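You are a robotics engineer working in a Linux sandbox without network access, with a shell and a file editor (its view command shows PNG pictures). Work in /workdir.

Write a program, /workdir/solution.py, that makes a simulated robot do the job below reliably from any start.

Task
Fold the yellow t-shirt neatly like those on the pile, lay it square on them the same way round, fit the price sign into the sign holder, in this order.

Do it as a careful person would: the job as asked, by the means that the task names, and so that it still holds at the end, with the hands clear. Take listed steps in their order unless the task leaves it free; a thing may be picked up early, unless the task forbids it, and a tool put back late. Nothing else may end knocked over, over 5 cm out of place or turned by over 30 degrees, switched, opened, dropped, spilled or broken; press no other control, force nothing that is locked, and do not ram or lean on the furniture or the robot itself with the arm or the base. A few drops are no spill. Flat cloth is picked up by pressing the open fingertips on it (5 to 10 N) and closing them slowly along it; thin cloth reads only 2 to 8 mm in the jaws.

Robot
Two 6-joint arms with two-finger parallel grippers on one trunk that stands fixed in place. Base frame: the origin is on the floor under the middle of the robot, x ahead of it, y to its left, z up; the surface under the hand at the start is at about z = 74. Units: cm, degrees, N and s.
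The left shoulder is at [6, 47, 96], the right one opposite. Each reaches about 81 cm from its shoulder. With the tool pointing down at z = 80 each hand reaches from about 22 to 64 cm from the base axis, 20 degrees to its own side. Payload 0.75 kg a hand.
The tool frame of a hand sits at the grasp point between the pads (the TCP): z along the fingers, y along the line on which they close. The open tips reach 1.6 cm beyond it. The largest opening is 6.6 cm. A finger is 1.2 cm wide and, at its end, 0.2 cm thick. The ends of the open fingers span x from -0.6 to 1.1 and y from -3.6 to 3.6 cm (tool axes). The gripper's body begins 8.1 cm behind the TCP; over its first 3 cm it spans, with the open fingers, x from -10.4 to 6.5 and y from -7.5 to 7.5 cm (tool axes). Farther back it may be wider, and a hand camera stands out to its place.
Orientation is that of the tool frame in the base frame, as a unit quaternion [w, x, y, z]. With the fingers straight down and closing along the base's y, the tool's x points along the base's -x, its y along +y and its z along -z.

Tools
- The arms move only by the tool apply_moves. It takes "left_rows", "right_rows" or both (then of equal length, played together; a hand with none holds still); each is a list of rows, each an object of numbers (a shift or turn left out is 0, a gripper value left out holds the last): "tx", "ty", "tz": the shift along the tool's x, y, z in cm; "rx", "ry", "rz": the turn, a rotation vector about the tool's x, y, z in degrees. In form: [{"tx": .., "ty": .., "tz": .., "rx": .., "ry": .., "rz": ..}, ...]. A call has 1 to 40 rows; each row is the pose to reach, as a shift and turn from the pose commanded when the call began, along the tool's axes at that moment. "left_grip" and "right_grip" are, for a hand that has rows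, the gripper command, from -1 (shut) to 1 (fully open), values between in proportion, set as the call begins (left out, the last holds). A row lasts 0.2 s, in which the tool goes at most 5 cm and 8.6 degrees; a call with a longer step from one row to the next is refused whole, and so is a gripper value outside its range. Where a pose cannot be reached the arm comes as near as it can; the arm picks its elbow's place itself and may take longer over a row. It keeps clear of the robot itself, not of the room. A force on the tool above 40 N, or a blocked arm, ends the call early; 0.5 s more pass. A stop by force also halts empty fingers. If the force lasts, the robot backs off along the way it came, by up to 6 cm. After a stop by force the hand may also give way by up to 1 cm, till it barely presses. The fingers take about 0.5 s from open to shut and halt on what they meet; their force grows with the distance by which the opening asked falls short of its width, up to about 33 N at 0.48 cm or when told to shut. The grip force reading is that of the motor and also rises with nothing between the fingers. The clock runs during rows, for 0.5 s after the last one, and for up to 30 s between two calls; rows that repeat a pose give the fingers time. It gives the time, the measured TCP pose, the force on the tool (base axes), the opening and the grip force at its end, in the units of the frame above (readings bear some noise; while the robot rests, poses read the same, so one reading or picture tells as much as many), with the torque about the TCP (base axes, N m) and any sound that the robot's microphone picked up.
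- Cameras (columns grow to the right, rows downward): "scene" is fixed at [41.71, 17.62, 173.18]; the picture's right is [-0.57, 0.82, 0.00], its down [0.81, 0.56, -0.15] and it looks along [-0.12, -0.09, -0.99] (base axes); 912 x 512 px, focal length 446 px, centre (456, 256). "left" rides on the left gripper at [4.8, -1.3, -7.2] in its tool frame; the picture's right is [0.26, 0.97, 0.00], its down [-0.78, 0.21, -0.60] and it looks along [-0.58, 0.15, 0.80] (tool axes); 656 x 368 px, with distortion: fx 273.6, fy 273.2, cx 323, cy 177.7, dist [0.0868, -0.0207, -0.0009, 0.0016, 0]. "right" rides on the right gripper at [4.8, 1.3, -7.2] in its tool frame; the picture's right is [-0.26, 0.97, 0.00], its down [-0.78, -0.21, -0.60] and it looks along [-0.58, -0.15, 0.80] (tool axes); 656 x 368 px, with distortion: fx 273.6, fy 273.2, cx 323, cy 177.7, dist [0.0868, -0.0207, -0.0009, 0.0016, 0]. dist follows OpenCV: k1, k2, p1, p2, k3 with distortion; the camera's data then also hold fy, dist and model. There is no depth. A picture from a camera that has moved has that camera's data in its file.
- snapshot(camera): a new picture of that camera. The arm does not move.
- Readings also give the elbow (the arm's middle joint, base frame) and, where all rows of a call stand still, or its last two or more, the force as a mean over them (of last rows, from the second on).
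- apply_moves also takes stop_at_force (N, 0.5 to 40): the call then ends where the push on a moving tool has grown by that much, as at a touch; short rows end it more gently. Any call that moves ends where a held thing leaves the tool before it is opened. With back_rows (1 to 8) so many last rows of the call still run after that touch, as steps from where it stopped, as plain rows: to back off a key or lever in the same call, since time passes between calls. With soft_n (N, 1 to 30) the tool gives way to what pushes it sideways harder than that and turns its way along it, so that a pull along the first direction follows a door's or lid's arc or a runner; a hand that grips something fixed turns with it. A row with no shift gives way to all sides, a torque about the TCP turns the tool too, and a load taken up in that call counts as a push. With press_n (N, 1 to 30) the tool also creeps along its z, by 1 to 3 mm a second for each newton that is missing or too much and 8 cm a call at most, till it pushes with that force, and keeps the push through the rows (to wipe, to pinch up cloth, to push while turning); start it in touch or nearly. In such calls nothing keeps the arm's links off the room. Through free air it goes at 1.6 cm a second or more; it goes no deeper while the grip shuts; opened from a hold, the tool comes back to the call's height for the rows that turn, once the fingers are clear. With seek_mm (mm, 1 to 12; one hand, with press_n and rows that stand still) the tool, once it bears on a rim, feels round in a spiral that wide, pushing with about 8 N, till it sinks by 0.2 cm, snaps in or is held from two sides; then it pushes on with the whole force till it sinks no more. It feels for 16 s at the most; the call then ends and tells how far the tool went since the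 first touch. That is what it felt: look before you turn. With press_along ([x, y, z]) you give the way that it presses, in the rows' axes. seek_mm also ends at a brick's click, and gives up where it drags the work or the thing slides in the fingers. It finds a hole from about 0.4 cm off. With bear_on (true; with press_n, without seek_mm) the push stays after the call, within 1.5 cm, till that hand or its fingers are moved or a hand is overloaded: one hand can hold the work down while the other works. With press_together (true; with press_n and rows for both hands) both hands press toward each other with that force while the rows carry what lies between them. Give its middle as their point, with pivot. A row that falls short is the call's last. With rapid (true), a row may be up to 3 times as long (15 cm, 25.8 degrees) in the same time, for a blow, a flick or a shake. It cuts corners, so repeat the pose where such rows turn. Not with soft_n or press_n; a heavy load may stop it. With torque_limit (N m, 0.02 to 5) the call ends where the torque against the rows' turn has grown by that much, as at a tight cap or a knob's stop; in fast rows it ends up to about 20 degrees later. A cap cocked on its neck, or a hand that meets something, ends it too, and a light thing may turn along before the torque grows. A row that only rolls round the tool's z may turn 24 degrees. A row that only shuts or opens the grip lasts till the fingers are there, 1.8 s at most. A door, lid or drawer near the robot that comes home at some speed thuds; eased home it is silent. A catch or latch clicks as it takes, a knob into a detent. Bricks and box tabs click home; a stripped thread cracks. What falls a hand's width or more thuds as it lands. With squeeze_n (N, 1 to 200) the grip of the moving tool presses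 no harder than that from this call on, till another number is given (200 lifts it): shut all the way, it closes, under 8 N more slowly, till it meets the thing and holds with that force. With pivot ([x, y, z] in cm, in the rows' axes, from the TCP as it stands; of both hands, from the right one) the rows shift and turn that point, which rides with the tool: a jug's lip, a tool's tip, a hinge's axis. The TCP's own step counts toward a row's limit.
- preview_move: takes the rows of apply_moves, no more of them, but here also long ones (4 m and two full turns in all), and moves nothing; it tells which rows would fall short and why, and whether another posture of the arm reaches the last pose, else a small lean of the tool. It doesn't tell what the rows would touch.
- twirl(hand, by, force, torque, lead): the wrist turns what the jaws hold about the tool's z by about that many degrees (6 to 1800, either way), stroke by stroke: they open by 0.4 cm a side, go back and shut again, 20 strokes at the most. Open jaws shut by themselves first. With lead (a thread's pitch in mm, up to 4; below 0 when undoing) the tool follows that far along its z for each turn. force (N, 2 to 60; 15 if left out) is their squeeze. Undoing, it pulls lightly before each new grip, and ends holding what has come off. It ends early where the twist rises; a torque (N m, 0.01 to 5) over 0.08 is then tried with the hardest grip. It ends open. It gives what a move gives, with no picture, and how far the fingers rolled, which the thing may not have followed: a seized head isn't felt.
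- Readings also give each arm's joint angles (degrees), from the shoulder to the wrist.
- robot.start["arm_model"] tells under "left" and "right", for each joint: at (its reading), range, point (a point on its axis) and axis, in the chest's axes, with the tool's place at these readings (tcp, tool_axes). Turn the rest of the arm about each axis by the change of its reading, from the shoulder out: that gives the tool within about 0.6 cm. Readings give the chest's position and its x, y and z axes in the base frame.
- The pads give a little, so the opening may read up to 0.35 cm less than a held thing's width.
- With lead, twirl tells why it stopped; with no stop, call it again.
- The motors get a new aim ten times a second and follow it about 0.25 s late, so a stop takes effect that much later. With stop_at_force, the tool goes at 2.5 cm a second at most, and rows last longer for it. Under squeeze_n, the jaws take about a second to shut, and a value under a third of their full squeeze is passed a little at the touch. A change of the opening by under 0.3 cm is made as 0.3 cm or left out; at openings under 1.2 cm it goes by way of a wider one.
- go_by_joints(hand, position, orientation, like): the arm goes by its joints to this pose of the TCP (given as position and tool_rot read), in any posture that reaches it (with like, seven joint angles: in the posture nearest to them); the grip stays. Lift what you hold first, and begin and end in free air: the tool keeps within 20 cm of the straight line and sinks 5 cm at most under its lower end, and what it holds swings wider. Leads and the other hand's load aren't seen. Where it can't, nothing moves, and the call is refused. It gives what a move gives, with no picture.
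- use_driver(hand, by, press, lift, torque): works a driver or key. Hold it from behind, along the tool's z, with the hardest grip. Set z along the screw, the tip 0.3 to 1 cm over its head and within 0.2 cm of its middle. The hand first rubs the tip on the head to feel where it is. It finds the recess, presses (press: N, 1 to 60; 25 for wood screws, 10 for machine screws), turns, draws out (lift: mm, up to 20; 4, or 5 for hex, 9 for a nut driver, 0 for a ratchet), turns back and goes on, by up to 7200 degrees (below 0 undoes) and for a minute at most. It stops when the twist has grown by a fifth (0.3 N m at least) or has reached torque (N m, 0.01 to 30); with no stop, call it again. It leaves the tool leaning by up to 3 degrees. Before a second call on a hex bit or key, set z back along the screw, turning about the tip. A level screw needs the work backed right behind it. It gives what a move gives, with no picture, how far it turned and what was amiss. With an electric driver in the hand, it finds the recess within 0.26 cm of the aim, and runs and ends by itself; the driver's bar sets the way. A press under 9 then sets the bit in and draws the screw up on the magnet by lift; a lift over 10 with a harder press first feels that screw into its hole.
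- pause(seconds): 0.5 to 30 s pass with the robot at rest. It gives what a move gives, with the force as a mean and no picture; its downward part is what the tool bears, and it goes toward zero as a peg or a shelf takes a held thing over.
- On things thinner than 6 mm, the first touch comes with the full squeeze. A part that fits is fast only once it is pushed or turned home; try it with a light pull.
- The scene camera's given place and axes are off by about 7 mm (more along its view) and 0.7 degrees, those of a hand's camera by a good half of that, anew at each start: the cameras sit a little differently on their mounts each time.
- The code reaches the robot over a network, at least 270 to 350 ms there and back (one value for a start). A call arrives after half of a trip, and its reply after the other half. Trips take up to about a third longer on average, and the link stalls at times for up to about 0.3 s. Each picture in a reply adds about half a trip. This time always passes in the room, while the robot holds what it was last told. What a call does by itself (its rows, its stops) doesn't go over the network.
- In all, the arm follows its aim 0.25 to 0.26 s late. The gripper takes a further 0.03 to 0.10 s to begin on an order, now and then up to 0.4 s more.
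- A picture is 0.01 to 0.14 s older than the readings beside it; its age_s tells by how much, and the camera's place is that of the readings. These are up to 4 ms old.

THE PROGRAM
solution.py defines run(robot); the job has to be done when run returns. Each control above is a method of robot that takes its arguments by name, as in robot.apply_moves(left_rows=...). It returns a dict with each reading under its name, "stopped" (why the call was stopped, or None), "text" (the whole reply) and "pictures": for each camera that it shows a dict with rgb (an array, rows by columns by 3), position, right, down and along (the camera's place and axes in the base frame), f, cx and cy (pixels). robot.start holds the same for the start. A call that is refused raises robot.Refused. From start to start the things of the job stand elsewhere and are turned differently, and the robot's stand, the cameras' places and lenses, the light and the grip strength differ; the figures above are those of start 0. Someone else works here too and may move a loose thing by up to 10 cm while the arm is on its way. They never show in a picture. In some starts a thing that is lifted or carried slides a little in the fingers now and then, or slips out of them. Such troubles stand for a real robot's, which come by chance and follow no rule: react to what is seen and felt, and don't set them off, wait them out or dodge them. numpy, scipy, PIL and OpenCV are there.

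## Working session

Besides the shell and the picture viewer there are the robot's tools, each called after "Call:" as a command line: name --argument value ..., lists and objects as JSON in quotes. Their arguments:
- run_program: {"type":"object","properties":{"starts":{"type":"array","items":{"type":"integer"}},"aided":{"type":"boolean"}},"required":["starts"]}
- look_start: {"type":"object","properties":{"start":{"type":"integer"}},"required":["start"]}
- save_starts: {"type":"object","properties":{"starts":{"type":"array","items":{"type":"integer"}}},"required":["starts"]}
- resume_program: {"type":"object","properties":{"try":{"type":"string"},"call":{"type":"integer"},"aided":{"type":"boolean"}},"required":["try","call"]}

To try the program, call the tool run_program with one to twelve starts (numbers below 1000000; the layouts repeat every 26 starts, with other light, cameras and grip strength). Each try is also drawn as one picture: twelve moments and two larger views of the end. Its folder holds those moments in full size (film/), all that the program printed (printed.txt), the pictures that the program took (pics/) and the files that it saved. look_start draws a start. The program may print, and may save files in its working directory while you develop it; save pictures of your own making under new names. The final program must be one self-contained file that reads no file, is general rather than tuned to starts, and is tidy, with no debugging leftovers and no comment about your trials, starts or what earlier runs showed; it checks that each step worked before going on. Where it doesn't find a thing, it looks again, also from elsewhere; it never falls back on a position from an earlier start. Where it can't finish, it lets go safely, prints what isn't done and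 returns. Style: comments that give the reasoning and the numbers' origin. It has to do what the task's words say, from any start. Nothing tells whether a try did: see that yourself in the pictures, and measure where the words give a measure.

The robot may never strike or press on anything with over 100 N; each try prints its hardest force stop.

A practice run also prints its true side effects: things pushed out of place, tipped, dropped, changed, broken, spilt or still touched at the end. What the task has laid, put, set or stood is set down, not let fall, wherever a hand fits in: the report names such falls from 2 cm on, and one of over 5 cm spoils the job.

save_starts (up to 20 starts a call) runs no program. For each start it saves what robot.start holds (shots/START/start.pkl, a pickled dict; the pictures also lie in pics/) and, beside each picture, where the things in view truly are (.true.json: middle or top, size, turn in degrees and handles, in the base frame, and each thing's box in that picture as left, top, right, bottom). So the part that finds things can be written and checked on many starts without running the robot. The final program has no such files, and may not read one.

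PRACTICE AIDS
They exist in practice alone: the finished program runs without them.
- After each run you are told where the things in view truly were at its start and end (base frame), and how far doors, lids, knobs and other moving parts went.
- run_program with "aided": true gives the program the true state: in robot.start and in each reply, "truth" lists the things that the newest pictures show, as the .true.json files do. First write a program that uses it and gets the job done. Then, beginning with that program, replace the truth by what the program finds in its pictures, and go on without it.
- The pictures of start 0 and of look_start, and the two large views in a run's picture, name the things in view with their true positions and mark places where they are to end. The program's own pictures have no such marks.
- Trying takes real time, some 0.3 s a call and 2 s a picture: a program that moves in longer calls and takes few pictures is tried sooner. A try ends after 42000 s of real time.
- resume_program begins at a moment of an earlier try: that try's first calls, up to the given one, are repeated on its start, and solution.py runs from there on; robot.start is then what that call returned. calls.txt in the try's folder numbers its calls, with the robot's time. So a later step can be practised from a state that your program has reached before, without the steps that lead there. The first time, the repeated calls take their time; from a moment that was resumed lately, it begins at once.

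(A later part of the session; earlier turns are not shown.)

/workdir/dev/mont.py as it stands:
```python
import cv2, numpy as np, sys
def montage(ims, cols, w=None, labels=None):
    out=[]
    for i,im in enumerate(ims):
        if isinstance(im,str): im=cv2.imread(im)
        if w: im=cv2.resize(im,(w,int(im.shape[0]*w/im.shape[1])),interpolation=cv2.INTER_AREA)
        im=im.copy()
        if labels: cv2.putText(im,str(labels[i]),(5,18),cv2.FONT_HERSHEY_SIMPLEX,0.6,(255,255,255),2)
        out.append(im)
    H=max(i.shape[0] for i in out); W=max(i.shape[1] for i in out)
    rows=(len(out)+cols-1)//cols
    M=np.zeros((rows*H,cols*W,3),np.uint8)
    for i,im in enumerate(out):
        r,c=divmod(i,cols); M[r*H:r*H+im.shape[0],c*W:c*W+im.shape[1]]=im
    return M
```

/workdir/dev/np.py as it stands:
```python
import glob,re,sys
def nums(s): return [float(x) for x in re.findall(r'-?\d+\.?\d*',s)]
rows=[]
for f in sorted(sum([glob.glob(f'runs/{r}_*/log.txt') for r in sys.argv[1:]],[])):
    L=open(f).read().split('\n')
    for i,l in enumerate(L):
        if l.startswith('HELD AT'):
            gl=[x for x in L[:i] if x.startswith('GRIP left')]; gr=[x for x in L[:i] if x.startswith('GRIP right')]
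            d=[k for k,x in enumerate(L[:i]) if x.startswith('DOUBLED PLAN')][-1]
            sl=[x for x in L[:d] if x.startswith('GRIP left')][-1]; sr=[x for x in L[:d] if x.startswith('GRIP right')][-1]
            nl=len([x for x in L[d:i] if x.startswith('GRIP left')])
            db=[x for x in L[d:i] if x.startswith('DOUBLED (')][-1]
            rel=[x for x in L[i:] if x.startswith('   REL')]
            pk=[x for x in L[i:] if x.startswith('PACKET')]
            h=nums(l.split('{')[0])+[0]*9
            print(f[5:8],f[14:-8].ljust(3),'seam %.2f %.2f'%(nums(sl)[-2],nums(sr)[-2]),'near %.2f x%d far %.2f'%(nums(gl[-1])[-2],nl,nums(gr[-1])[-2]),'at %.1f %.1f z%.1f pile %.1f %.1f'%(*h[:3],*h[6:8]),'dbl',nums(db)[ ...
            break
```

Call:
run_program --starts '[210,212,213,216,217,221,224,225,226,227,231,233]' --aided true

```text
start 210: the program ran to its end; ended at 392 s after 206 calls; force stops 0; side effects: none; picture: runs/046_start210/film.png
truly, at the start (base frame, cm): yellow t-shirt middle [53.9, 14.6, 77.2], its own corners (two of the hem, then the upper outer ends) [[45.9, 12.1, 74.2], [52.5, 14.8, 74.2], [60.0, 5.0, 74.1], [47.2, 21.2, 74.1]], the middle of its top edge [61.9, 13.2, 74.5], 19% lying open; price sign middle [37.7, -30.6, 76.5], turned -76.0 degrees; sign holder top [33.5, -19.0, 74.6], turned -90.0 degrees; folded yellow t-shirt middle [55.6, -19.7, 77.1], turned -88.0 degrees; folded yellow t-shirt middle [55.5, -19.4, 75.0], turned -91.0 degrees; lacquer tin middle [41.0, -46.0, 77.1], turned 0.0 degrees
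truly, at the end (base frame, cm): yellow t-shirt middle [55.5, -17.5, 79.5], its own corners (two of the hem, then the upper outer ends) [[65.0, -14.4, 78.3], [66.5, -19.5, 78.3], [57.2, -13.7, 79.2], [55.9, -18.8, 79.6]], the middle of its top edge [65.8, -15.8, 79.7], 28% lying open; price sign middle [33.6, -19.2, 77.1], turned -90.0 degrees; sign holder top [33.5, -19.0, 74.6], turned -90.0 degrees; lacquer tin middle [40.5, -66.0, 77.1], turned 0.0 degrees; lacquer tin middle [42.0, -56.0, 77.1], turned 0.0 degrees; lacquer tin middle [41.0, -46.0, 77.1], turned 0.0 degrees; striped napkin middle [45.9, 51.3, 76.5], its own corners [[38.1, 52.8, 74.1], [42.0, 45.0, 74.2], [41.5, 42.0, 74.1], [56.0, 55.6, 75.1]], 19% lying open
Done: the t-shirt lies folded on the pile, and the price sign is in its holder.

start 212: the program ran to its end; ended at 555 s after 293 calls; force stops 0; side effects: none; picture: runs/046_start212/film.png
truly, at the start (base frame, cm): yellow t-shirt middle [59.2, 42.2, 77.2], its own corners (two of the hem, then the upper outer ends) [[51.2, 40.0, 74.2], [57.9, 42.4, 74.2], [64.9, 32.3, 74.1], [52.9, 49.0, 74.1]], the middle of its top edge [67.2, 40.4, 74.5], 19% lying open; price sign middle [39.5, -7.9, 76.5], turned -74.0 degrees; sign holder top [38.5, 6.0, 74.6], turned -90.0 degrees; lacquer tin middle [46.0, -21.0, 77.1], turned 0.0 degrees; lacquer tin middle [47.0, -31.0, 77.1], turned 0.0 degrees; folded yellow t-shirt middle [66.2, 11.4, 77.1], turned -86.0 degrees; folded yellow t-shirt middle [66.3, 12.0, 75.0], turned -89.0 degrees
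truly, at the end (base frame, cm): yellow t-shirt middle [65.3, 10.2, 79.3], its own corners (two of the hem, then the upper outer ends) [[75.8, 12.9, 78.3], [76.9, 5.9, 78.3], [68.0, 15.5, 79.2], [66.9, 6.7, 78.2]], the middle of its top edge [74.9, 8.7, 78.8], 27% lying open; price sign middle [38.5, 5.9, 77.1], turned -91.0 degrees; sign holder top [38.5, 6.0, 74.6], turned -90.0 degrees; striped napkin middle [50.9, 76.3, 76.5], its own corners [[43.1, 77.8, 74.1], [47.1, 70.0, 74.2], [46.5, 67.2, 74.1], [61.1, 80.6, 75.0]], 19% lying open; lacquer tin middle [45.5, -41.0, 77.1], turned 0.0 degrees
Done: the t-shirt lies folded on the pile, and the price sign is in its holder.

start 213: the program ran to its end; ended at 508 s after 281 calls; force stops 0; side effects: none; picture: runs/046_start213/film.png
truly, at the start (base frame, cm): yellow t-shirt middle [53.8, 39.3, 77.2], its own corners (two of the hem, then the upper outer ends) [[46.8, 34.7, 74.2], [52.4, 39.1, 74.2], [62.2, 31.6, 74.1], [45.6, 43.8, 74.1]], the middle of its top edge [61.9, 40.0, 74.5], 19% lying open; price sign middle [45.1, -11.0, 76.5], turned -122.0 degrees; sign holder top [38.5, 1.0, 74.6], turned -90.0 degrees; lacquer tin middle [46.0, -26.0, 77.1], turned 0.0 degrees; folded yellow t-shirt middle [58.0, 4.3, 77.1], turned -89.0 degrees; folded yellow t-shirt middle [57.8, 4.6, 75.0], turned -92.0 degrees; lacquer tin middle [47.0, -36.0, 77.1], turned 0.0 degrees
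truly, at the end (base frame, cm): yellow t-shirt middle [57.8, 4.5, 79.6], its own corners (two of the hem, then the upper outer ends) [[68.2, 4.7, 77.2], [66.5, -0.9, 77.6], [61.1, 7.0, 79.8], [59.0, 3.4, 78.3]], the middle of its top edge [68.7, 4.1, 78.3], 28% lying open; price sign middle [38.4, 1.0, 77.1], turned -90.0 degrees; sign holder top [38.5, 1.0, 74.6], turned -90.0 degrees; lacquer tin middle [45.5, -46.0, 77.1], turned 0.0 degrees; striped napkin middle [50.9, 71.3, 76.5], its own corners [[43.0, 72.8, 74.1], [47.0, 65.0, 74.2], [46.5, 62.3, 74.1], [61.0, 75.6, 75.0]], 19% lying open; lacquer tin middle [47.0, -36.0, 77.1], turned 0.0 degrees
Done: the t-shirt lies folded on the pile, and the price sign is in its holder.

start 216: the program ran to its end; ended at 354 s after 192 calls; force stops 0; side effects: none; picture: runs/046_start216/film.png
truly, at the start (base frame, cm): yellow t-shirt middle [55.2, 25.8, 77.2], its own corners (two of the hem, then the upper outer ends) [[47.1, 23.6, 74.2], [53.9, 26.0, 74.2], [60.9, 15.9, 74.1], [48.8, 32.6, 74.1]], the middle of its top edge [63.1, 24.0, 74.5], 19% lying open; price sign middle [31.2, -22.5, 76.5], turned -103.0 degrees; sign holder top [33.5, -14.0, 74.6], turned -90.0 degrees; folded yellow t-shirt middle [50.3, -16.3, 77.1], turned -74.0 degrees; folded yellow t-shirt middle [50.1, -15.5, 75.0], turned -77.0 degrees; lacquer tin middle [41.0, -41.0, 77.1], turned 0.0 degrees
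truly, at the end (base frame, cm): yellow t-shirt middle [47.0, -16.2, 79.7], its own corners (two of the hem, then the upper outer ends) [[57.2, -16.6, 78.4], [56.5, -16.8, 78.7], [48.7, -13.5, 79.8], [46.4, -19.6, 78.2]], the middle of its top edge [58.2, -14.8, 79.2], 28% lying open; price sign middle [33.4, -13.9, 77.1], turned -90.0 degrees; sign holder top [33.5, -14.0, 74.6], turned -90.0 degrees; lacquer tin middle [40.5, -61.0, 77.1], turned 0.0 degrees; lacquer tin middle [42.0, -51.0, 77.1], turned 0.0 degrees; striped napkin middle [45.9, 56.3, 76.5], its own corners [[38.1, 57.8, 74.1], [42.0, 50.0, 74.2], [41.5, 47.2, 74.1], [56.1, 60.6, 75.0]], 19% lying open; lacquer tin middle [41.0, -41.0, 77.1], turned 0.0 degrees
Done: the t-shirt lies folded on the pile, and the price sign is in its holder.

start 217: the program ran to its end; ended at 348 s after 189 calls; force stops 0; side effects: none; picture: runs/046_start217/film.png
truly, at the start (base frame, cm): yellow t-shirt middle [61.3, 32.9, 77.2], its own corners (two of the hem, then the upper outer ends) [[53.1, 31.5, 74.2], [60.0, 33.3, 74.2], [66.1, 22.6, 74.1], [55.5, 40.3, 74.1]], the middle of its top edge [69.0, 30.5, 74.5], 19% lying open; price sign middle [34.7, -17.1, 76.5], turned -94.0 degrees; sign holder top [38.5, -4.0, 74.6], turned -90.0 degrees; lacquer tin middle [46.0, -31.0, 77.1], turned 0.0 degrees; folded yellow t-shirt middle [59.9, -8.0, 77.1], turned -82.0 degrees; folded yellow t-shirt middle [59.8, -7.2, 75.0], turned -85.0 degrees; lacquer tin middle [47.0, -41.0, 77.1], turned 0.0 degrees
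truly, at the end (base frame, cm): yellow t-shirt middle [56.7, -6.4, 79.8], its own corners (two of the hem, then the upper outer ends) [[66.9, -3.4, 78.3], [67.1, -13.0, 78.4], [58.2, -3.9, 79.7], [59.1, -9.3, 78.3]], the middle of its top edge [66.5, -4.3, 79.3], 24% lying open; price sign middle [38.4, -4.0, 77.1], turned -90.0 degrees; sign holder top [38.5, -4.0, 74.6], turned -90.0 degrees; lacquer tin middle [45.5, -51.0, 77.1], turned 0.0 degrees; striped napkin middle [50.9, 66.3, 76.5], its own corners [[43.0, 67.8, 74.1], [47.0, 60.0, 74.2], [46.5, 57.3, 74.1], [61.0, 70.6, 75.0]], 19% lying open; lacquer tin middle [47.0, -41.0, 77.1], turned 0.0 degrees
Done: the t-shirt lies folded on the pile, and the price sign is in its holder.

start 221: the program ran to its end; ended at 418 s after 225 calls; force stops 0; side effects: none; picture: runs/046_start221/film.png
truly, at the start (base frame, cm): yellow t-shirt middle [61.2, 29.7, 77.2], its own corners (two of the hem, then the upper outer ends) [[52.8, 30.2, 74.2], [60.0, 30.4, 74.2], [63.5, 18.6, 74.1], [57.3, 38.2, 74.1]], the middle of its top edge [68.2, 25.6, 74.5], 19% lying open; price sign middle [45.5, -14.4, 76.5], turned -102.0 degrees; sign holder top [38.5, -4.0, 74.6], turned -90.0 degrees; lacquer tin middle [46.0, -31.0, 77.1], turned 0.0 degrees; folded yellow t-shirt middle [59.1, 3.4, 77.1], turned -116.0 degrees; folded yellow t-shirt middle [59.0, 4.3, 75.0], turned -119.0 degrees; lacquer tin middle [47.0, -41.0, 77.1], turned 0.0 degrees
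truly, at the end (base frame, cm): yellow t-shirt middle [57.2, 2.0, 79.6], its own corners (two of the hem, then the upper outer ends) [[63.7, -2.2, 78.3], [65.7, -4.6, 78.3], [58.6, 4.5, 80.1], [57.4, -1.1, 79.2]], the middle of its top edge [66.7, -1.8, 79.4], 27% lying open; price sign middle [38.5, -3.9, 77.1], turned -90.0 degrees; lacquer tin middle [45.5, -51.0, 77.1], turned 0.0 degrees; striped napkin middle [50.9, 66.3, 76.5], its own corners [[43.0, 67.8, 74.1], [47.0, 60.0, 74.2], [46.5, 57.3, 74.1], [61.0, 70.6, 75.0]], 19% lying open; lacquer tin middle [47.0, -41.0, 77.1], turned 0.0 degrees
Done: the t-shirt lies folded on the pile, and the price sign is in its holder.

start 224: the program ran to its end; ended at 344 s after 187 calls; force stops 0; side effects: none; picture: runs/046_start224/film.png
truly, at the start (base frame, cm): yellow t-shirt middle [57.1, 33.7, 77.2], its own corners (two of the hem, then the upper outer ends) [[49.6, 30.0, 74.2], [55.8, 33.7, 74.2], [64.6, 25.2, 74.1], [49.5, 39.1, 74.1]], the middle of its top edge [65.2, 33.5, 74.5], 19% lying open; price sign middle [32.4, -7.5, 76.5], turned -120.0 degrees; sign holder top [33.5, 1.0, 74.6], turned -90.0 degrees; folded yellow t-shirt middle [56.0, -2.8, 77.1], turned -91.0 degrees; folded yellow t-shirt middle [55.9, -2.7, 75.0], turned -94.0 degrees; lacquer tin middle [41.0, -26.0, 77.1], turned 0.0 degrees; cinnamon tin middle [65.0, 60.0, 76.3], turned -90.0 degrees; lacquer tin middle [42.0, -36.0, 77.1], turned 0.0 degrees; striped napkin middle [45.9, 71.3, 76.5], its own corners [[38.1, 72.8, 74.1], [42.1, 65.0, 74.2], [41.5, 62.2, 74.1], [56.1, 75.6, 75.0]], 19% lying open
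truly, at the end (base frame, cm): yellow t-shirt middle [54.0, -6.6, 79.3], its own corners (two of the hem, then the upper outer ends) [[61.5, -3.6, 78.3], [62.7, -13.0, 78.9], [59.3, -4.4, 78.5], [55.0, -8.5, 78.3]], the middle of its top edge [65.2, -6.7, 78.7], 29% lying open; price sign middle [33.4, 1.1, 77.1], turned -90.0 degrees; sign holder top [33.5, 1.0, 74.6], turned -90.0 degrees; lacquer tin middle [40.5, -46.0, 77.1], turned 0.0 degrees; striped napkin middle [45.9, 71.3, 76.5], its own corners [[38.1, 72.8, 74.1], [42.1, 65.0, 74.2], [41.5, 62.2, 74.1], [56.1, 75.6, 75.0]], 19% lying open
Done: the t-shirt lies folded on the pile, and the price sign is in its holder.

start 225: the program ran to its end; ended at 462 s after 232 calls; force stops 0; side effects: none; picture: runs/046_start225/film.png
truly, at the start (base frame, cm): yellow t-shirt middle [64.7, 35.2, 77.2], its own corners (two of the hem, then the upper outer ends) [[57.7, 30.7, 74.2], [63.3, 35.1, 74.2], [73.1, 27.6, 74.1], [56.5, 39.8, 74.1]], the middle of its top edge [72.8, 36.0, 74.5], 19% lying open; price sign middle [47.5, -8.2, 76.5], turned -71.0 degrees; sign holder top [43.5, -4.0, 74.6], turned -90.0 degrees; lacquer tin middle [50.5, -51.0, 77.1], turned 0.0 degrees; lacquer tin middle [52.0, -41.0, 77.1], turned 0.0 degrees; lacquer tin middle [51.0, -31.0, 77.1], turned 0.0 degrees
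truly, at the end (base frame, cm): yellow t-shirt middle [65.6, -3.6, 79.3], its own corners (two of the hem, then the upper outer ends) [[76.3, -1.3, 78.3], [74.8, -10.8, 78.3], [67.7, -0.3, 79.4], [70.9, -5.3, 78.5]], the middle of its top edge [76.0, -5.9, 79.0], 28% lying open; price sign middle [43.4, -3.9, 77.1], turned -89.0 degrees; sign holder top [43.5, -4.0, 74.6], turned -90.0 degrees; lacquer tin middle [50.5, -51.0, 77.1], turned 0.0 degrees; striped napkin middle [55.9, 66.3, 76.5], its own corners [[48.1, 67.8, 74.1], [52.1, 60.0, 74.2], [51.5, 57.2, 74.1], [66.1, 70.6, 75.0]], 19% lying open; lacquer tin middle [52.0, -41.0, 77.1], turned 0.0 degrees
Done: the t-shirt lies folded on the pile, and the price sign is in its holder.

start 226: the program ran to its end; ended at 515 s after 267 calls; force stops 0; side effects: none; picture: runs/046_start226/film.png
truly, at the start (base frame, cm): yellow t-shirt middle [56.0, 39.6, 77.2], its own corners (two of the hem, then the upper outer ends) [[47.8, 38.0, 74.2], [54.7, 40.0, 74.2], [61.0, 29.4, 74.1], [50.0, 46.9, 74.1]], the middle of its top edge [63.8, 37.3, 74.5], 19% lying open; price sign middle [50.3, -12.3, 76.5], turned -67.0 degrees; sign holder top [43.5, 1.0, 74.6], turned -90.0 degrees; lacquer tin middle [51.0, -26.0, 77.1], turned 0.0 degrees; folded yellow t-shirt middle [65.9, 6.9, 77.1], turned -109.0 degrees; folded yellow t-shirt middle [65.7, 7.5, 75.0], turned -112.0 degrees; lacquer tin middle [52.0, -36.0, 77.1], turned 0.0 degrees
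truly, at the end (base frame, cm): yellow t-shirt middle [67.8, 5.3, 79.3], its own corners (two of the hem, then the upper outer ends) [[80.7, 4.7, 78.3], [75.7, 0.6, 78.3], [70.3, 8.0, 78.9], [68.5, 1.2, 78.3]], the middle of its top edge [77.3, 0.9, 80.1], 28% lying open; price sign middle [43.5, 1.1, 77.1], turned -90.0 degrees; sign holder top [43.5, 1.0, 74.6], turned -90.0 degrees; lacquer tin middle [50.5, -46.0, 77.1], turned 0.0 degrees; striped napkin middle [55.9, 71.3, 76.5], its own corners [[48.1, 72.8, 74.1], [52.1, 65.0, 74.2], [51.5, 62.2, 74.1], [66.1, 75.6, 75.0]], 19% lying open
Done: the t-shirt lies folded on the pile, and the price sign is in its holder.

start 227: the program ran to its end; ended at 346 s after 191 calls; force stops 0; side effects: none; picture: runs/046_start227/film.png
truly, at the start (base frame, cm): yellow t-shirt middle [60.5, 17.1, 77.2], its own corners (two of the hem, then the upper outer ends) [[52.3, 16.2, 74.2], [59.3, 17.6, 74.2], [64.7, 6.5, 74.1], [55.3, 24.9, 74.1]], the middle of its top edge [68.1, 14.2, 74.5], 19% lying open; price sign middle [34.6, -15.6, 76.5], turned -66.0 degrees; sign holder top [38.5, -14.0, 74.6], turned -90.0 degrees; folded yellow t-shirt middle [57.4, -16.0, 77.1], turned -83.0 degrees; folded yellow t-shirt middle [57.5, -15.3, 75.0], turned -86.0 degrees; lacquer tin middle [46.0, -41.0, 77.1], turned 0.0 degrees; lacquer tin middle [47.0, -51.0, 77.1], turned 0.0 degrees
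truly, at the end (base frame, cm): yellow t-shirt middle [53.8, -15.4, 79.4], its own corners (two of the hem, then the upper outer ends) [[63.7, -13.0, 78.3], [64.0, -18.1, 78.4], [54.4, -11.0, 79.1], [57.6, -18.2, 78.2]], the middle of its top edge [63.8, -15.0, 79.0], 27% lying open; price sign middle [38.5, -14.0, 77.1], turned -90.0 degrees; sign holder top [38.5, -14.0, 74.6], turned -90.0 degrees; lacquer tin middle [45.5, -61.0, 77.1], turned 0.0 degrees; lacquer tin middle [47.0, -51.0, 77.1], turned 0.0 degrees; striped napkin middle [50.9, 56.3, 76.5], its own corners [[43.1, 57.8, 74.1], [47.0, 50.0, 74.2], [46.5, 47.2, 74.1], [61.0, 60.6, 75.0]], 19% lying open; lacquer tin middle [46.0, -41.0, 77.1], turned 0.0 degrees
Done: the t-shirt lies folded on the pile, and the price sign is in its holder.

start 231: the program ran to its end; ended at 479 s after 260 calls; force stops 0; side effects: none; picture: runs/046_start231/film.png
truly, at the start (base frame, cm): yellow t-shirt middle [57.9, 29.6, 77.2], its own corners (two of the hem, then the upper outer ends) [[49.6, 29.2, 74.2], [56.7, 30.2, 74.2], [61.4, 18.8, 74.1], [53.1, 37.7, 74.1]], the middle of its top edge [65.3, 26.2, 74.5], 19% lying open; price sign middle [46.4, -18.3, 76.5], turned -68.0 degrees; sign holder top [43.5, -9.0, 74.6], turned -90.0 degrees; lacquer tin middle [51.0, -36.0, 77.1], turned 0.0 degrees; folded yellow t-shirt middle [65.8, -10.1, 77.1], turned -83.0 degrees; folded yellow t-shirt middle [65.9, -9.3, 75.0], turned -86.0 degrees
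truly, at the end (base frame, cm): yellow t-shirt middle [61.1, -8.5, 79.5], its own corners (two of the hem, then the upper outer ends) [[72.2, -8.2, 78.3], [71.3, -18.1, 78.3], [60.2, -4.7, 79.5], [60.6, -14.1, 78.2]], the middle of its top edge [71.0, -7.6, 79.2], 28% lying open; price sign middle [43.5, -9.0, 77.1], turned -92.0 degrees; sign holder top [43.5, -9.0, 74.6], turned -90.0 degrees; lacquer tin middle [50.5, -56.0, 77.1], turned 0.0 degrees; striped napkin middle [55.9, 61.3, 76.5], its own corners [[48.0, 62.8, 74.1], [52.0, 55.0, 74.2], [51.5, 52.3, 74.1], [66.0, 65.6, 75.0]], 19% lying open; lacquer tin middle [52.0, -46.0, 77.1], turned 0.0 degrees
Done: the t-shirt lies folded on the pile, and the price sign is in its holder.

start 233: the program ran to its end; ended at 548 s after 286 calls; force stops 0; side effects: none; picture: runs/046_start233/film.png
truly, at the start (base frame, cm): yellow t-shirt middle [57.1, 24.5, 77.2], its own corners (two of the hem, then the upper outer ends) [[48.9, 25.7, 74.2], [56.0, 25.3, 74.2], [58.5, 13.2, 74.1], [54.0, 33.3, 74.1]], the middle of its top edge [63.7, 19.8, 74.5], 19% lying open; price sign middle [46.6, -17.8, 76.5], turned -70.0 degrees; sign holder top [43.5, -4.0, 74.6], turned -90.0 degrees; folded yellow t-shirt middle [64.4, -1.7, 77.1], turned -67.0 degrees; lacquer tin middle [51.0, -31.0, 77.1], turned 0.0 degrees; folded yellow t-shirt middle [64.1, -1.5, 75.0], turned -70.0 degrees
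truly, at the end (base frame, cm): yellow t-shirt middle [61.6, -2.4, 79.3], its own corners (two of the hem, then the upper outer ends) [[72.0, 3.2, 78.3], [72.2, -7.7, 78.4], [63.2, 0.2, 79.0], [65.1, -5.0, 78.6]], the middle of its top edge [71.2, 0.3, 78.8], 29% lying open; price sign middle [43.4, -4.1, 77.1], turned -91.0 degrees; sign holder top [43.5, -4.0, 74.6], turned -90.0 degrees; lacquer tin middle [50.5, -51.0, 77.1], turned 0.0 degrees; striped napkin middle [55.9, 66.3, 76.5], its own corners [[48.1, 67.8, 74.1], [52.1, 60.0, 74.2], [51.5, 57.2, 74.1], [66.1, 70.6, 75.0]], 19% lying open; lacquer tin middle [52.0, -41.0, 77.1], turned 0.0 degrees
Done: the t-shirt lies folded on the pile, and the price sign is in its holder.
```

```bash
cd /workdir; cp -r src /tmp/src_046; ls runs/046_start210 runs/046_start210/pics | head -20; python3 dev/np.py 046 | cut -c1-200; python3 dev/pk.py 046 "210 212 213 216 217 221 224 225 226 227 231 233" "^STATE laid" 12 4
```

```text
runs/046_start210:
calls.txt
film
film.png
log.txt
pics
printed.txt
snaps.pkl
solution.py

runs/046_start210/pics:
000_left.json
000_left.png
000_right.json
000_right.png
000_scene.json
000_scene.png
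003_scene.json
003_scene.png
006_scene.json
046 210 seam 0.24 0.35 near 0.35 x1 far 0.38 at 3.0 -8.1 z79.7 pile -8.9 -4.0 dbl [-0.25, 0.83, -4.84] [-8.9, -7.8, 11.5, -8.6, 10.8, 9.5, -10.3, 7.9, 82.1]
046 212 seam 0.30 0.30 near 0.44 x1 far 0.41 at 2.6 -8.1 z79.2 pile -9.7 -2.8 dbl [-0.77, 1.92, -4.2] [-10.6, -8.2, 10.4, -9.1, 9.9, 8.4, -11.8, 7.4, 81.5]
046 213 seam 0.26 0.20 near 0.26 x3 far 0.29 at 4.1 -7.9 z79.1 pile -7.9 -5.3 dbl [-0.38, -0.58, -5.43] [-7.4, -8.7, 11.8, -8.3, 12.4, 8.5, -9.1, 6.0, 82.4]
046 216 seam 0.36 0.24 near 0.32 x1 far 0.29 at 2.9 -8.2 z78.7 pile -9.1 -3.2 dbl [-0.91, 1.57, 1.03] [-9.6, -8.4, 11.4, -6.3, 10.5, 7.9, -11.1, 8.6, 82.9]
046 217 seam 0.32 0.32 near 0.32 x1 far 0.35 at 3.1 -8.3 z78.9 pile -8.5 -3.8 dbl [-0.39, 1.18, -0.37] [-9.2, -8.4, 9.5, -8.4, 10.3, 7.5, -10.3, 7.3, 82.8]
046 221 seam 0.27 0.31 near 0.27 x1 far 0.39 at 4.3 -8.1 z79.5 pile -10.0 -3.1 dbl [-2.27, 1.97, -10.04] [-8.9, -7.9, 11.2, -5.9, 9.2, 9.2, -12.5, 7.8, 82.2]
046 224 seam 0.30 0.23 near 0.29 x1 far 0.32 at 2.5 -8.4 z79.4 pile -9.2 -2.9 dbl [-0.74, 2.01, 2.15] [-10.0, -8.6, 9.5, -9.0, 8.5, 8.9, -12.4, 8.9, 81.9]
046 225 seam 0.32 0.34 near 0.32 x1 far 0.38 at 2.9 -7.8 z79.1 pile -9.2 -4.3 dbl [-0.61, 0.18, -3.03] [-9.8, -8.1, 9.0, -8.2, 9.4, 10.9, -11.5, 8.8, 81.6]
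046 226 seam 0.29 0.19 near 0.32 x1 far 0.38 at 2.9 -8.3 z78.9 pile -9.0 -3.3 dbl [-0.77, 1.61, 0.97] [-9.9, -9.0, 8.6, -9.3, 11.6, 8.2, -10.2, 9.0, 81.7]
046 227 seam 0.30 0.30 near 0.35 x1 far 0.38 at 2.9 -8.2 z79.3 pile -9.1 -3.7 dbl [-0.59, 1.17, -2.05] [-8.7, -9.3, 10.5, -8.0, 9.9, 10.0, -11.6, 7.3, 81.8]
046 231 seam 0.27 0.30 near 0.30 x1 far 0.27 at 2.9 -8.0 z78.5 pile -9.3 -3.7 dbl [-0.77, 1.01, -2.1] [-9.6, -8.6, 8.3, -10.2, 10.2, 9.4, -11.9, 8.3, 82.4]
046 233 seam 0.27 0.30 near 0.30 x1 far 0.30 at 3.0 -8.3 z78.8 pile -8.7 -3.9 dbl [-0.29, 1.02, -2.02] [-9.8, -8.9, 10.8, -8.4, 10.2, 10.2, -10.8, 7.5, 82.3]
```

View /workdir/view/a.jpg

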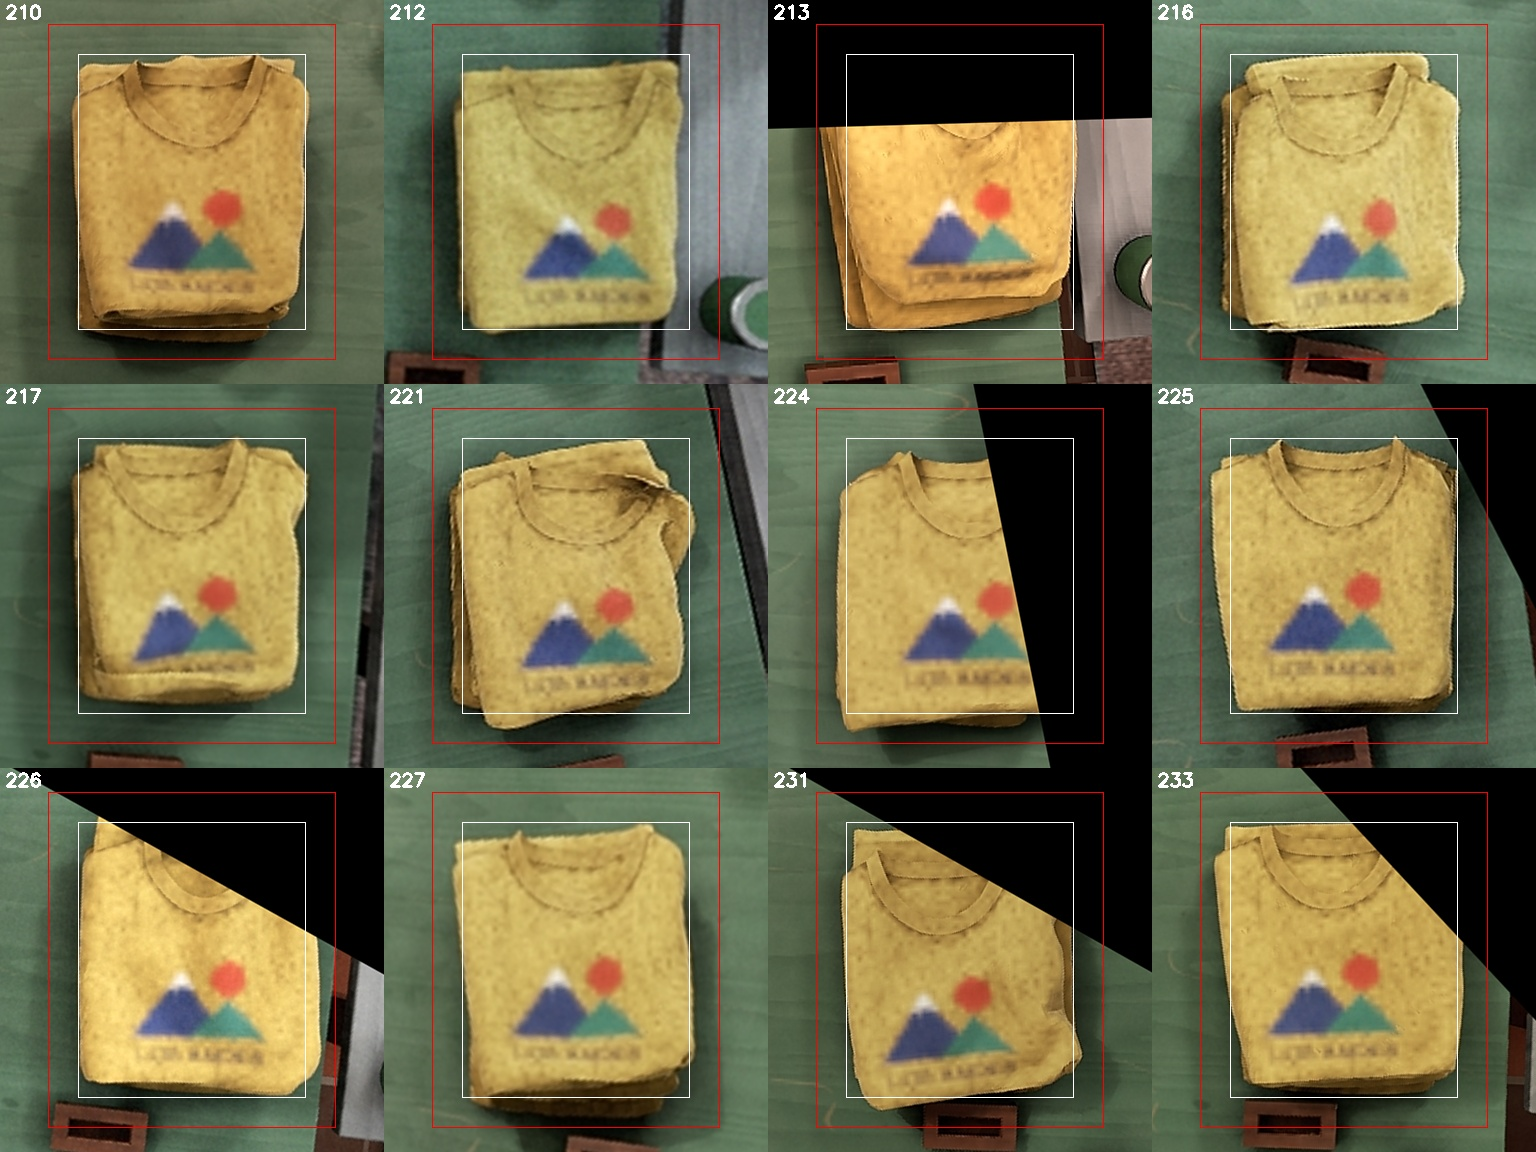

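```bash
cd /workdir && cat dev/fc.py dev/sz.py dev/un.py; python3 dev/fc.py 046 "210 212 213 216 217 221 224 225 226 227 231 233"; grep -h "^STATE laid" runs/046_start{221,213}/log.txt
```

```text
"""fc.py run "starts": crop of the packet from the large end view of film.png"""
import sys,cv2,numpy as np; sys.path.insert(0,'/workdir/dev')
from mont import montage
L=[];N=sys.argv[2].split()
for n in N:
    im=cv2.imread(f'/workdir/runs/{sys.argv[1]}_start{n}/film.png')[620:980,:640]
    h=cv2.cvtColor(cv2.GaussianBlur(im,(0,0),2),cv2.COLOR_BGR2HSV); m=((h[...,0]>17)&(h[...,0]<30)&(h[...,1]>110)&(h[...,2]>110)).astype(np.float32)
    m=cv2.blur(m,(50,50)); y,x=np.unravel_index(m.argmax(),m.shape)
    p=cv2.copyMakeBorder(im,100,100,100,100,cv2.BORDER_CONSTANT)
    L.append(cv2.resize(p[y:y+200,x:x+200],None,fx=2.2,fy=2.2,interpolation=cv2.INTER_CUBIC))
cv2.imwrite('/workdir/view/a.jpg',montage(L,4,None,N))
"""sz.py RUNS: outline sizes of the packet (and of the bare pile) from pictures"""
import sys; sys.path.insert(0,'/workdir/dev')
from un import *
def outline(v,P,z):
    g=np.stack(np.meshgrid(np.arange(-17,17,.1),np.arange(-16,16,.1),z,indexing='ij'),-1)[:,:,0]
    m=ndimage.binary_opening(ndimage.binary_fill_holes(v.sample('cloth',P.to_base(g))>.5),iterations=3)
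    lab,_=ndimage.label(m); k=np.bincount(lab[100:240,100:220].ravel())[1:].argmax()+1
    return g[lab==k][:,:2]
def line(o):
    lo,hi=o.min(0),o.max(0); R=cv2.minAreaRect(o.astype(np.float32)); a=(R[2]+45)%90-45; d=sorted(R[1])
    cut=lambda x:o[np.abs(o[:,0]-x)<.3][:,1]
    return 'near %5.1f far %4.1f right %5.1f left %4.1f | L %.1f W %.1f | rect %.1f x %.1f turn %3.0f fill %.2f |'%(lo[0],hi[0],lo[1],hi[1],*(hi-lo),d[1],d[0],a,len(o)*.01/d[0]/d[1])+' '.join('%5.1f..%4.1f'%(cut(x).min(),cut(x).max()) for x in(-7.5,0,6.5) if len(cut(x)))
if __name__=='__main__':
  for run in sys.argv[1:]:
    for d in sorted(glob.glob(f'/workdir/runs/{run}_start*'),key=lambda d:int(d.split('start')[1])):
        n=d.split('start')[1].rjust(3)
        if os.path.exists(d+'/log.txt'):
            lines,get=shots(d)
            try: P=pile_of(lines)
            except StopIteration: continue
            v=get('^STATE first') or get('^STATE laid')
        else:
            S=stages(d)
            if 'packet' not in S: continue
            P=Place(*S['pile']); v=V(S['packet'])
            if os.environ.get('BARE'): print(run,n,'bare',line(outline(V(S['bare']),P,77)))
        if v: print(run,n,line(outline(v,P,79.5)))
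"""un.py run "starts" what(flat,doubled,packet,end) [scale] [cols]: pictures of an unaided run in the pile's frame."""
import sys,glob,re,json,pickle,os,numpy as np,cv2; sys.path.insert(0,'/workdir/dev')
from mont import montage
from pk import *
def V(f):
    p=load(f); v=View(p); v.rgb=p['rgb']; return v
def stages(d):
    if os.path.exists(d+'/un.pkl'): return pickle.load(open(d+'/un.pkl','rb'))
    fs=sorted(glob.glob(d+'/pics/*_scene.png')); num=[int(f.split('/')[-1][:3]) for f in fs]
    rights=[int(f.split('/')[-1][:3]) for f in glob.glob(d+'/pics/*_right.png')]
    gaps=[i for i in range(1,len(fs)) if num[i]-num[i-1]>=20 and not any(num[i-1]<r<num[i] for r in rights)]
    out={'end':fs[-1]}
    if gaps:
        g=gaps[0]; P=None
        for k in (g-2,g-3,g-1):
            P=find_pile(V(fs[k]))
            if P: break
        out.update(pile=(P.origin,P.heading),bare=fs[k],flat=fs[g])
        if len(gaps)>1: out['doubled']=fs[gaps[1]]
        if len(gaps)>2: out['packet']=fs[gaps[-1]]
    pickle.dump(out,open(d+'/un.pkl','wb')); return out
if __name__=='__main__':
    run=sys.argv[1]; s=float(sys.argv[4]) if len(sys.argv)>4 else 11; L=[]
    for n in sys.argv[2].split():
        S=stages(f'/workdir/runs/{run}_start{n}')
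        for w in sys.argv[3].split(','):
            if w not in S or 'pile' not in S: continue
            P=Place(*S['pile']); v=V(S[w])
            if w=='flat': im=rect(v,Place(P(3,22),P.heading),74.5,s/2,(36,36))
            else: im=rect(v,P,77.5 if w=='bare' else 79.8,s,(16,23 if w=='doubled' else 16))
            L.append((im,n))
    cv2.imwrite('/workdir/view/a.jpg',montage([a for a,_ in L],int(sys.argv[5]) if len(sys.argv)>5 else 6,None,[b for _,b in L]))
STATE laid {'name': 'yellow t-shirt', 'centre': [54.9, -5.0, 79.6], 'corners': [[66.4, -13.6, 79.2], [67.1, 1.7, 79.4], [45.5, 4.1, 79.6], [46.2, -11.9, 80.0]], 'top_z': 82.2, 'own_corners': [[61.7, -8.6, 78.3], [63.9, -10.8, 78.3], [56.1, -2.4, 80.2], [55.3, -8.0, 79.2]], 'lies_open': 0.26, 'neck': [64.7, -7.8, 79.4]}
STATE laid {'name': 'yellow t-shirt', 'centre': [57.4, -8.8, 79.7], 'corners': [[66.7, -18.2, 78.1], [68.8, -1.6, 75.4], [47.2, -2.1, 79.3], [47.5, -16.9, 79.4]], 'top_z': 82.4, 'own_corners': [[67.7, -9.7, 77.3], [65.4, -15.2, 77.6], [60.9, -6.7, 79.8], [58.4, -10.1, 78.3]], 'lies_open': 0.28, 'neck': [68.1, -10.4, 78.4]}
```

View /workdir/view/a.jpg

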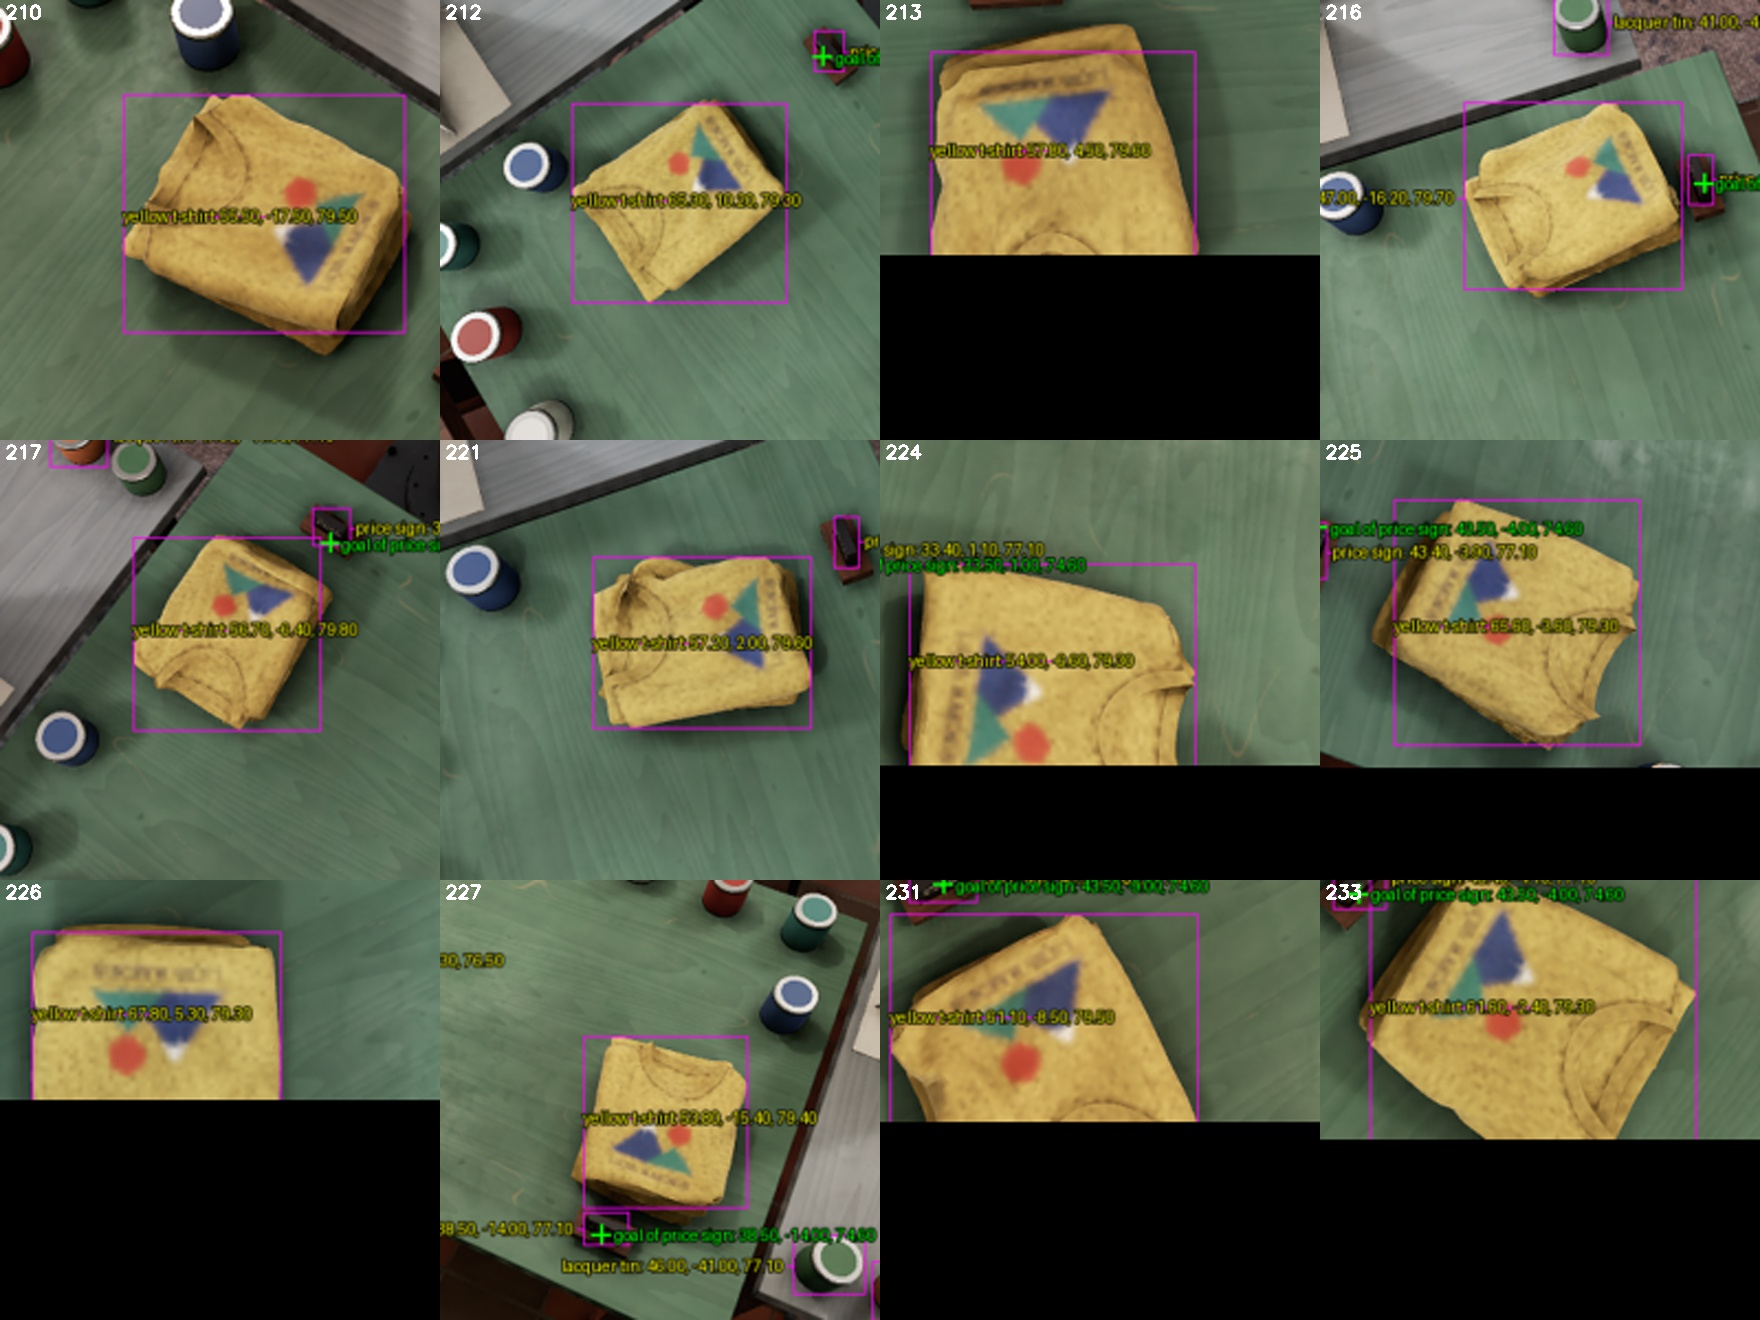

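```bash
cd /workdir && cat dev/pk.py | tail -25; python3 dev/pk.py 046 "210 212 213 216 217 221 224 225 226 227 231 233" "^DOUBLED \(" 10 4; for s in 213 221 217; do echo == $s; grep -E "^(FLAT|DOUBLED|COLLAR|GRIP|HEM|HELD|CAL|SLEEVES|PACKET)" runs/046_start$s/log.txt | cut -c1-200; done
```

```text
    cnt=np.cumsum([bool(re.match(r'  snap \d+ scene',l)) for l in lines]); off=len(fs)-1-cnt[-1]
    c=nums(next(l for l in lines if l.startswith('CAL'))); err=(np.array(c[1:4]),Rot.from_rotvec(c[4:7],degrees=True))
    def get(pat,k=0,dd=0):
        hits=[i for i,l in enumerate(lines) if re.search(pat,l)]
        if not hits or k>=len(hits): return None
        p=load(fs[cnt[hits[k]]+off+dd]); v=View(p,*err); v.rgb=p['rgb']; return v
    return lines,get
def rect(v,P,z,s,R=(16,16)):
    g=np.stack(np.meshgrid(np.arange(R[0],-R[0],-1/s),np.arange(R[1],-R[1],-1/s),z,indexing='ij'),-1)[:,:,0]
    uv=v.project(P.to_base(g)).astype(np.float32); im=cv2.remap(v.rgb,uv[...,0],uv[...,1],cv2.INTER_CUBIC)[...,::-1].copy()
    for m,c in((0,(255,255,255)),(2.5,(0,0,255))):
        cv2.rectangle(im,(int((R[1]-9.45-m)*s),int((R[0]-11.45-m)*s)),(int((R[1]+9.45+m)*s),int((R[0]+11.45+m)*s)),c,1)
    return im
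def pile_of(lines):
    l=next(l for l in lines if l.startswith('DOUBLED PLAN')); q=nums(l); F=Place(vec(q[0],q[1],0),q[2]); return Place(vec(q[3],q[4],0),q[5]) if len(q)>3 else Place(F(11.2,-3.3),q[2])
if __name__=='__main__':
    run=sys.argv[1]; pat=sys.argv[3] if len(sys.argv)>3 else '^STATE laid'; s=float(sys.argv[4]) if len(sys.argv)>4 else 11; L=[]
    for n in sys.argv[2].split():
        lines,get=shots(f'/workdir/runs/{run}_start{n}')
        try: P=pile_of(lines)
        except StopIteration: continue
        for p in pat.split(';'):
            v=get(p)
            if v: L.append((rect(v,P,77.5 if 'FLAT' in p else 79.8,s,(16,23 if 'DOUBLED' in p else 16)),n))
    cv2.imwrite('/workdir/view/a.jpg',montage([a for a,_ in L],int(sys.argv[5]) if len(sys.argv)>5 else 6,None,[b for _,b in L]))
== 213
CAL 8 [ 0.01 -0.4  -0.46] [ 0.14 -0.05 -0.23] [ 0.11 -0.18  0.25 -0.03] [ 0.96 -2.58 -0.25  0.13]
GRIP left [(0.29, 6.8), (0.23, 30.6)]
GRIP right [(0.38, 8.0), (0.32, 31.1)]
FLAT PLAN (40.1 33.1 h-40.0)
FLAT (57.1 18.8 h-40.0) (38.1 33.5 h-38.5) 1.0 0.6558953 0.95 [24.52 -0.62 25.46  1.02]
GRIP left [(0.38, 9.0), (0.26, 31.8)]
GRIP right [(0.26, 5.6), (0.2, 30.6)]
DOUBLED PLAN (44.9 -4.5 h-5.3) (55.7 -8.9 h-5.3)
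DOUBLED (44.9 -4.5 h-5.3) (44.4 -5.0 h-8.6) [-0.38 -0.58] -5.43 1.0 0.7387796
COLLAR [0.  0.2] 0.04
GRIP right [(0.41, 6.2), (0.29, 30.9)]
GRIP left [(0.32, 4.5), (0.23, 30.5)]
GRIP left [(0.29, 4.9), (0.23, 31.0)]
GRIP left [(0.38, 4.0), (0.26, 30.8)]
HELD AT [ 4.14 -7.94 79.14] [20.26 -7.82 78.42] [-7.9  -5.34 79.14] [ 8.2  -6.15 78.42] {'right': np.float64(24.426517389404232), 'left': np.float64(-39.801180844965)}
HEM 0.0 0.0 0.29 [-2.42  0.29  6.67]
GRIP right [(0.38, 8.9), (0.32, 31.4)]
HEM 0.0 0.0 0.32 [-2.02  0.27  8.33]
GRIP right [(0.67, 26.2)]
HEM 0.0 0.0 0.64 [-2.53  0.37  6.99]
PACKET [ 0.42 -0.06] 3.21 0.6926691 1.92
== 221
CAL 8 [ 0.48  0.09 -1.88] [-0.23  0.01  0.94] [-0.68  1.87 -0.23  0.17] [ 0.21 -0.91  0.11 -0.2 ]
GRIP left [(0.47, 7.4), (0.35, 32.8)]
GRIP right [(0.2, 33.2)]
FLAT PLAN (42.1 34.3 h-60.0)
FLAT (53.2 15.1 h-60.0) (46.8 31.6 h-65.0) 0.94 0.87906617 1.0 [25.42  0.51 26.31  2.07]
GRIP left [(0.43, 7.2), (0.27, 32.9)]
GRIP right [(0.43, 12.4), (0.31, 33.1)]
DOUBLED PLAN (46.0 -0.4 h-10.3) (56.4 -5.8 h-10.3)
DOUBLED (46.0 -0.4 h-10.3) (44.1 1.9 h-16.3) [-2.27  1.97] -10.04 1.0 0.5922051
COLLAR [-0.4 -1. ] 0.055
GRIP right [(0.39, 32.5)]
GRIP left [(0.35, 9.4), (0.27, 33.1)]
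HELD AT [ 4.32 -8.05 79.48] [19.42 -8.78 79.08] [-10.02  -3.09  79.48] [ 4.92 -5.4  79.08] {'right': np.float64(16.723103888023168), 'left': np.float64(-31.276896111976832)}
HEM 31.94 4.44 0.39 [-1.96  0.14  6.54]
PACKET [-1.56 -0.03] -1.53 0.67560816 0.99
== 217
CAL 8 [0.45 0.07 0.37] [ 0.34 -0.6   0.2 ] [ 0.16 -0.53  0.11 -0.13] [ 0.55 -1.45 -0.23  0.11]
GRIP left [(0.29, 14.0), (0.23, 33.5)]
GRIP right [(0.26, 32.6)]
FLAT PLAN (42.8 35.3 h-55.0)
FLAT (55.6 17.1 h-55.0) (42.5 36.4 h-58.8) 1.0 0.6705177 0.95 [26.09  1.16 27.23  2.68]
GRIP left [(0.49, 8.2), (0.32, 33.3)]
GRIP right [(0.41, 12.2), (0.32, 32.6)]
DOUBLED PLAN (46.1 -3.8 h4.5) (57.5 -6.3 h4.5)
DOUBLED (46.1 -3.8 h4.5) (45.6 -2.7 h4.3) [-0.39  1.18] -0.37 1.0 0.7086271
COLLAR [0. 0.] 0.056
GRIP right [(0.46, 6.7), (0.35, 33.2)]
GRIP left [(0.38, 10.7), (0.32, 33.6)]
HELD AT [ 3.1  -8.35 78.91] [20.22 -8.01 78.75] [-8.52 -3.78 78.91] [ 8.6  -3.51 78.75] {'right': np.float64(37.290544897108205), 'left': np.float64(-26.75415470864047)}
HEM 13.5 2.75 0.35 [-2.28 -0.49  6.17]
GRIP right [(0.38, 33.1)]
HEM 13.5 4.56 0.38 [-1.8  -1.44  6.46]
PACKET [-0.54  0.86] 5.33 0.55753005 0.44
```

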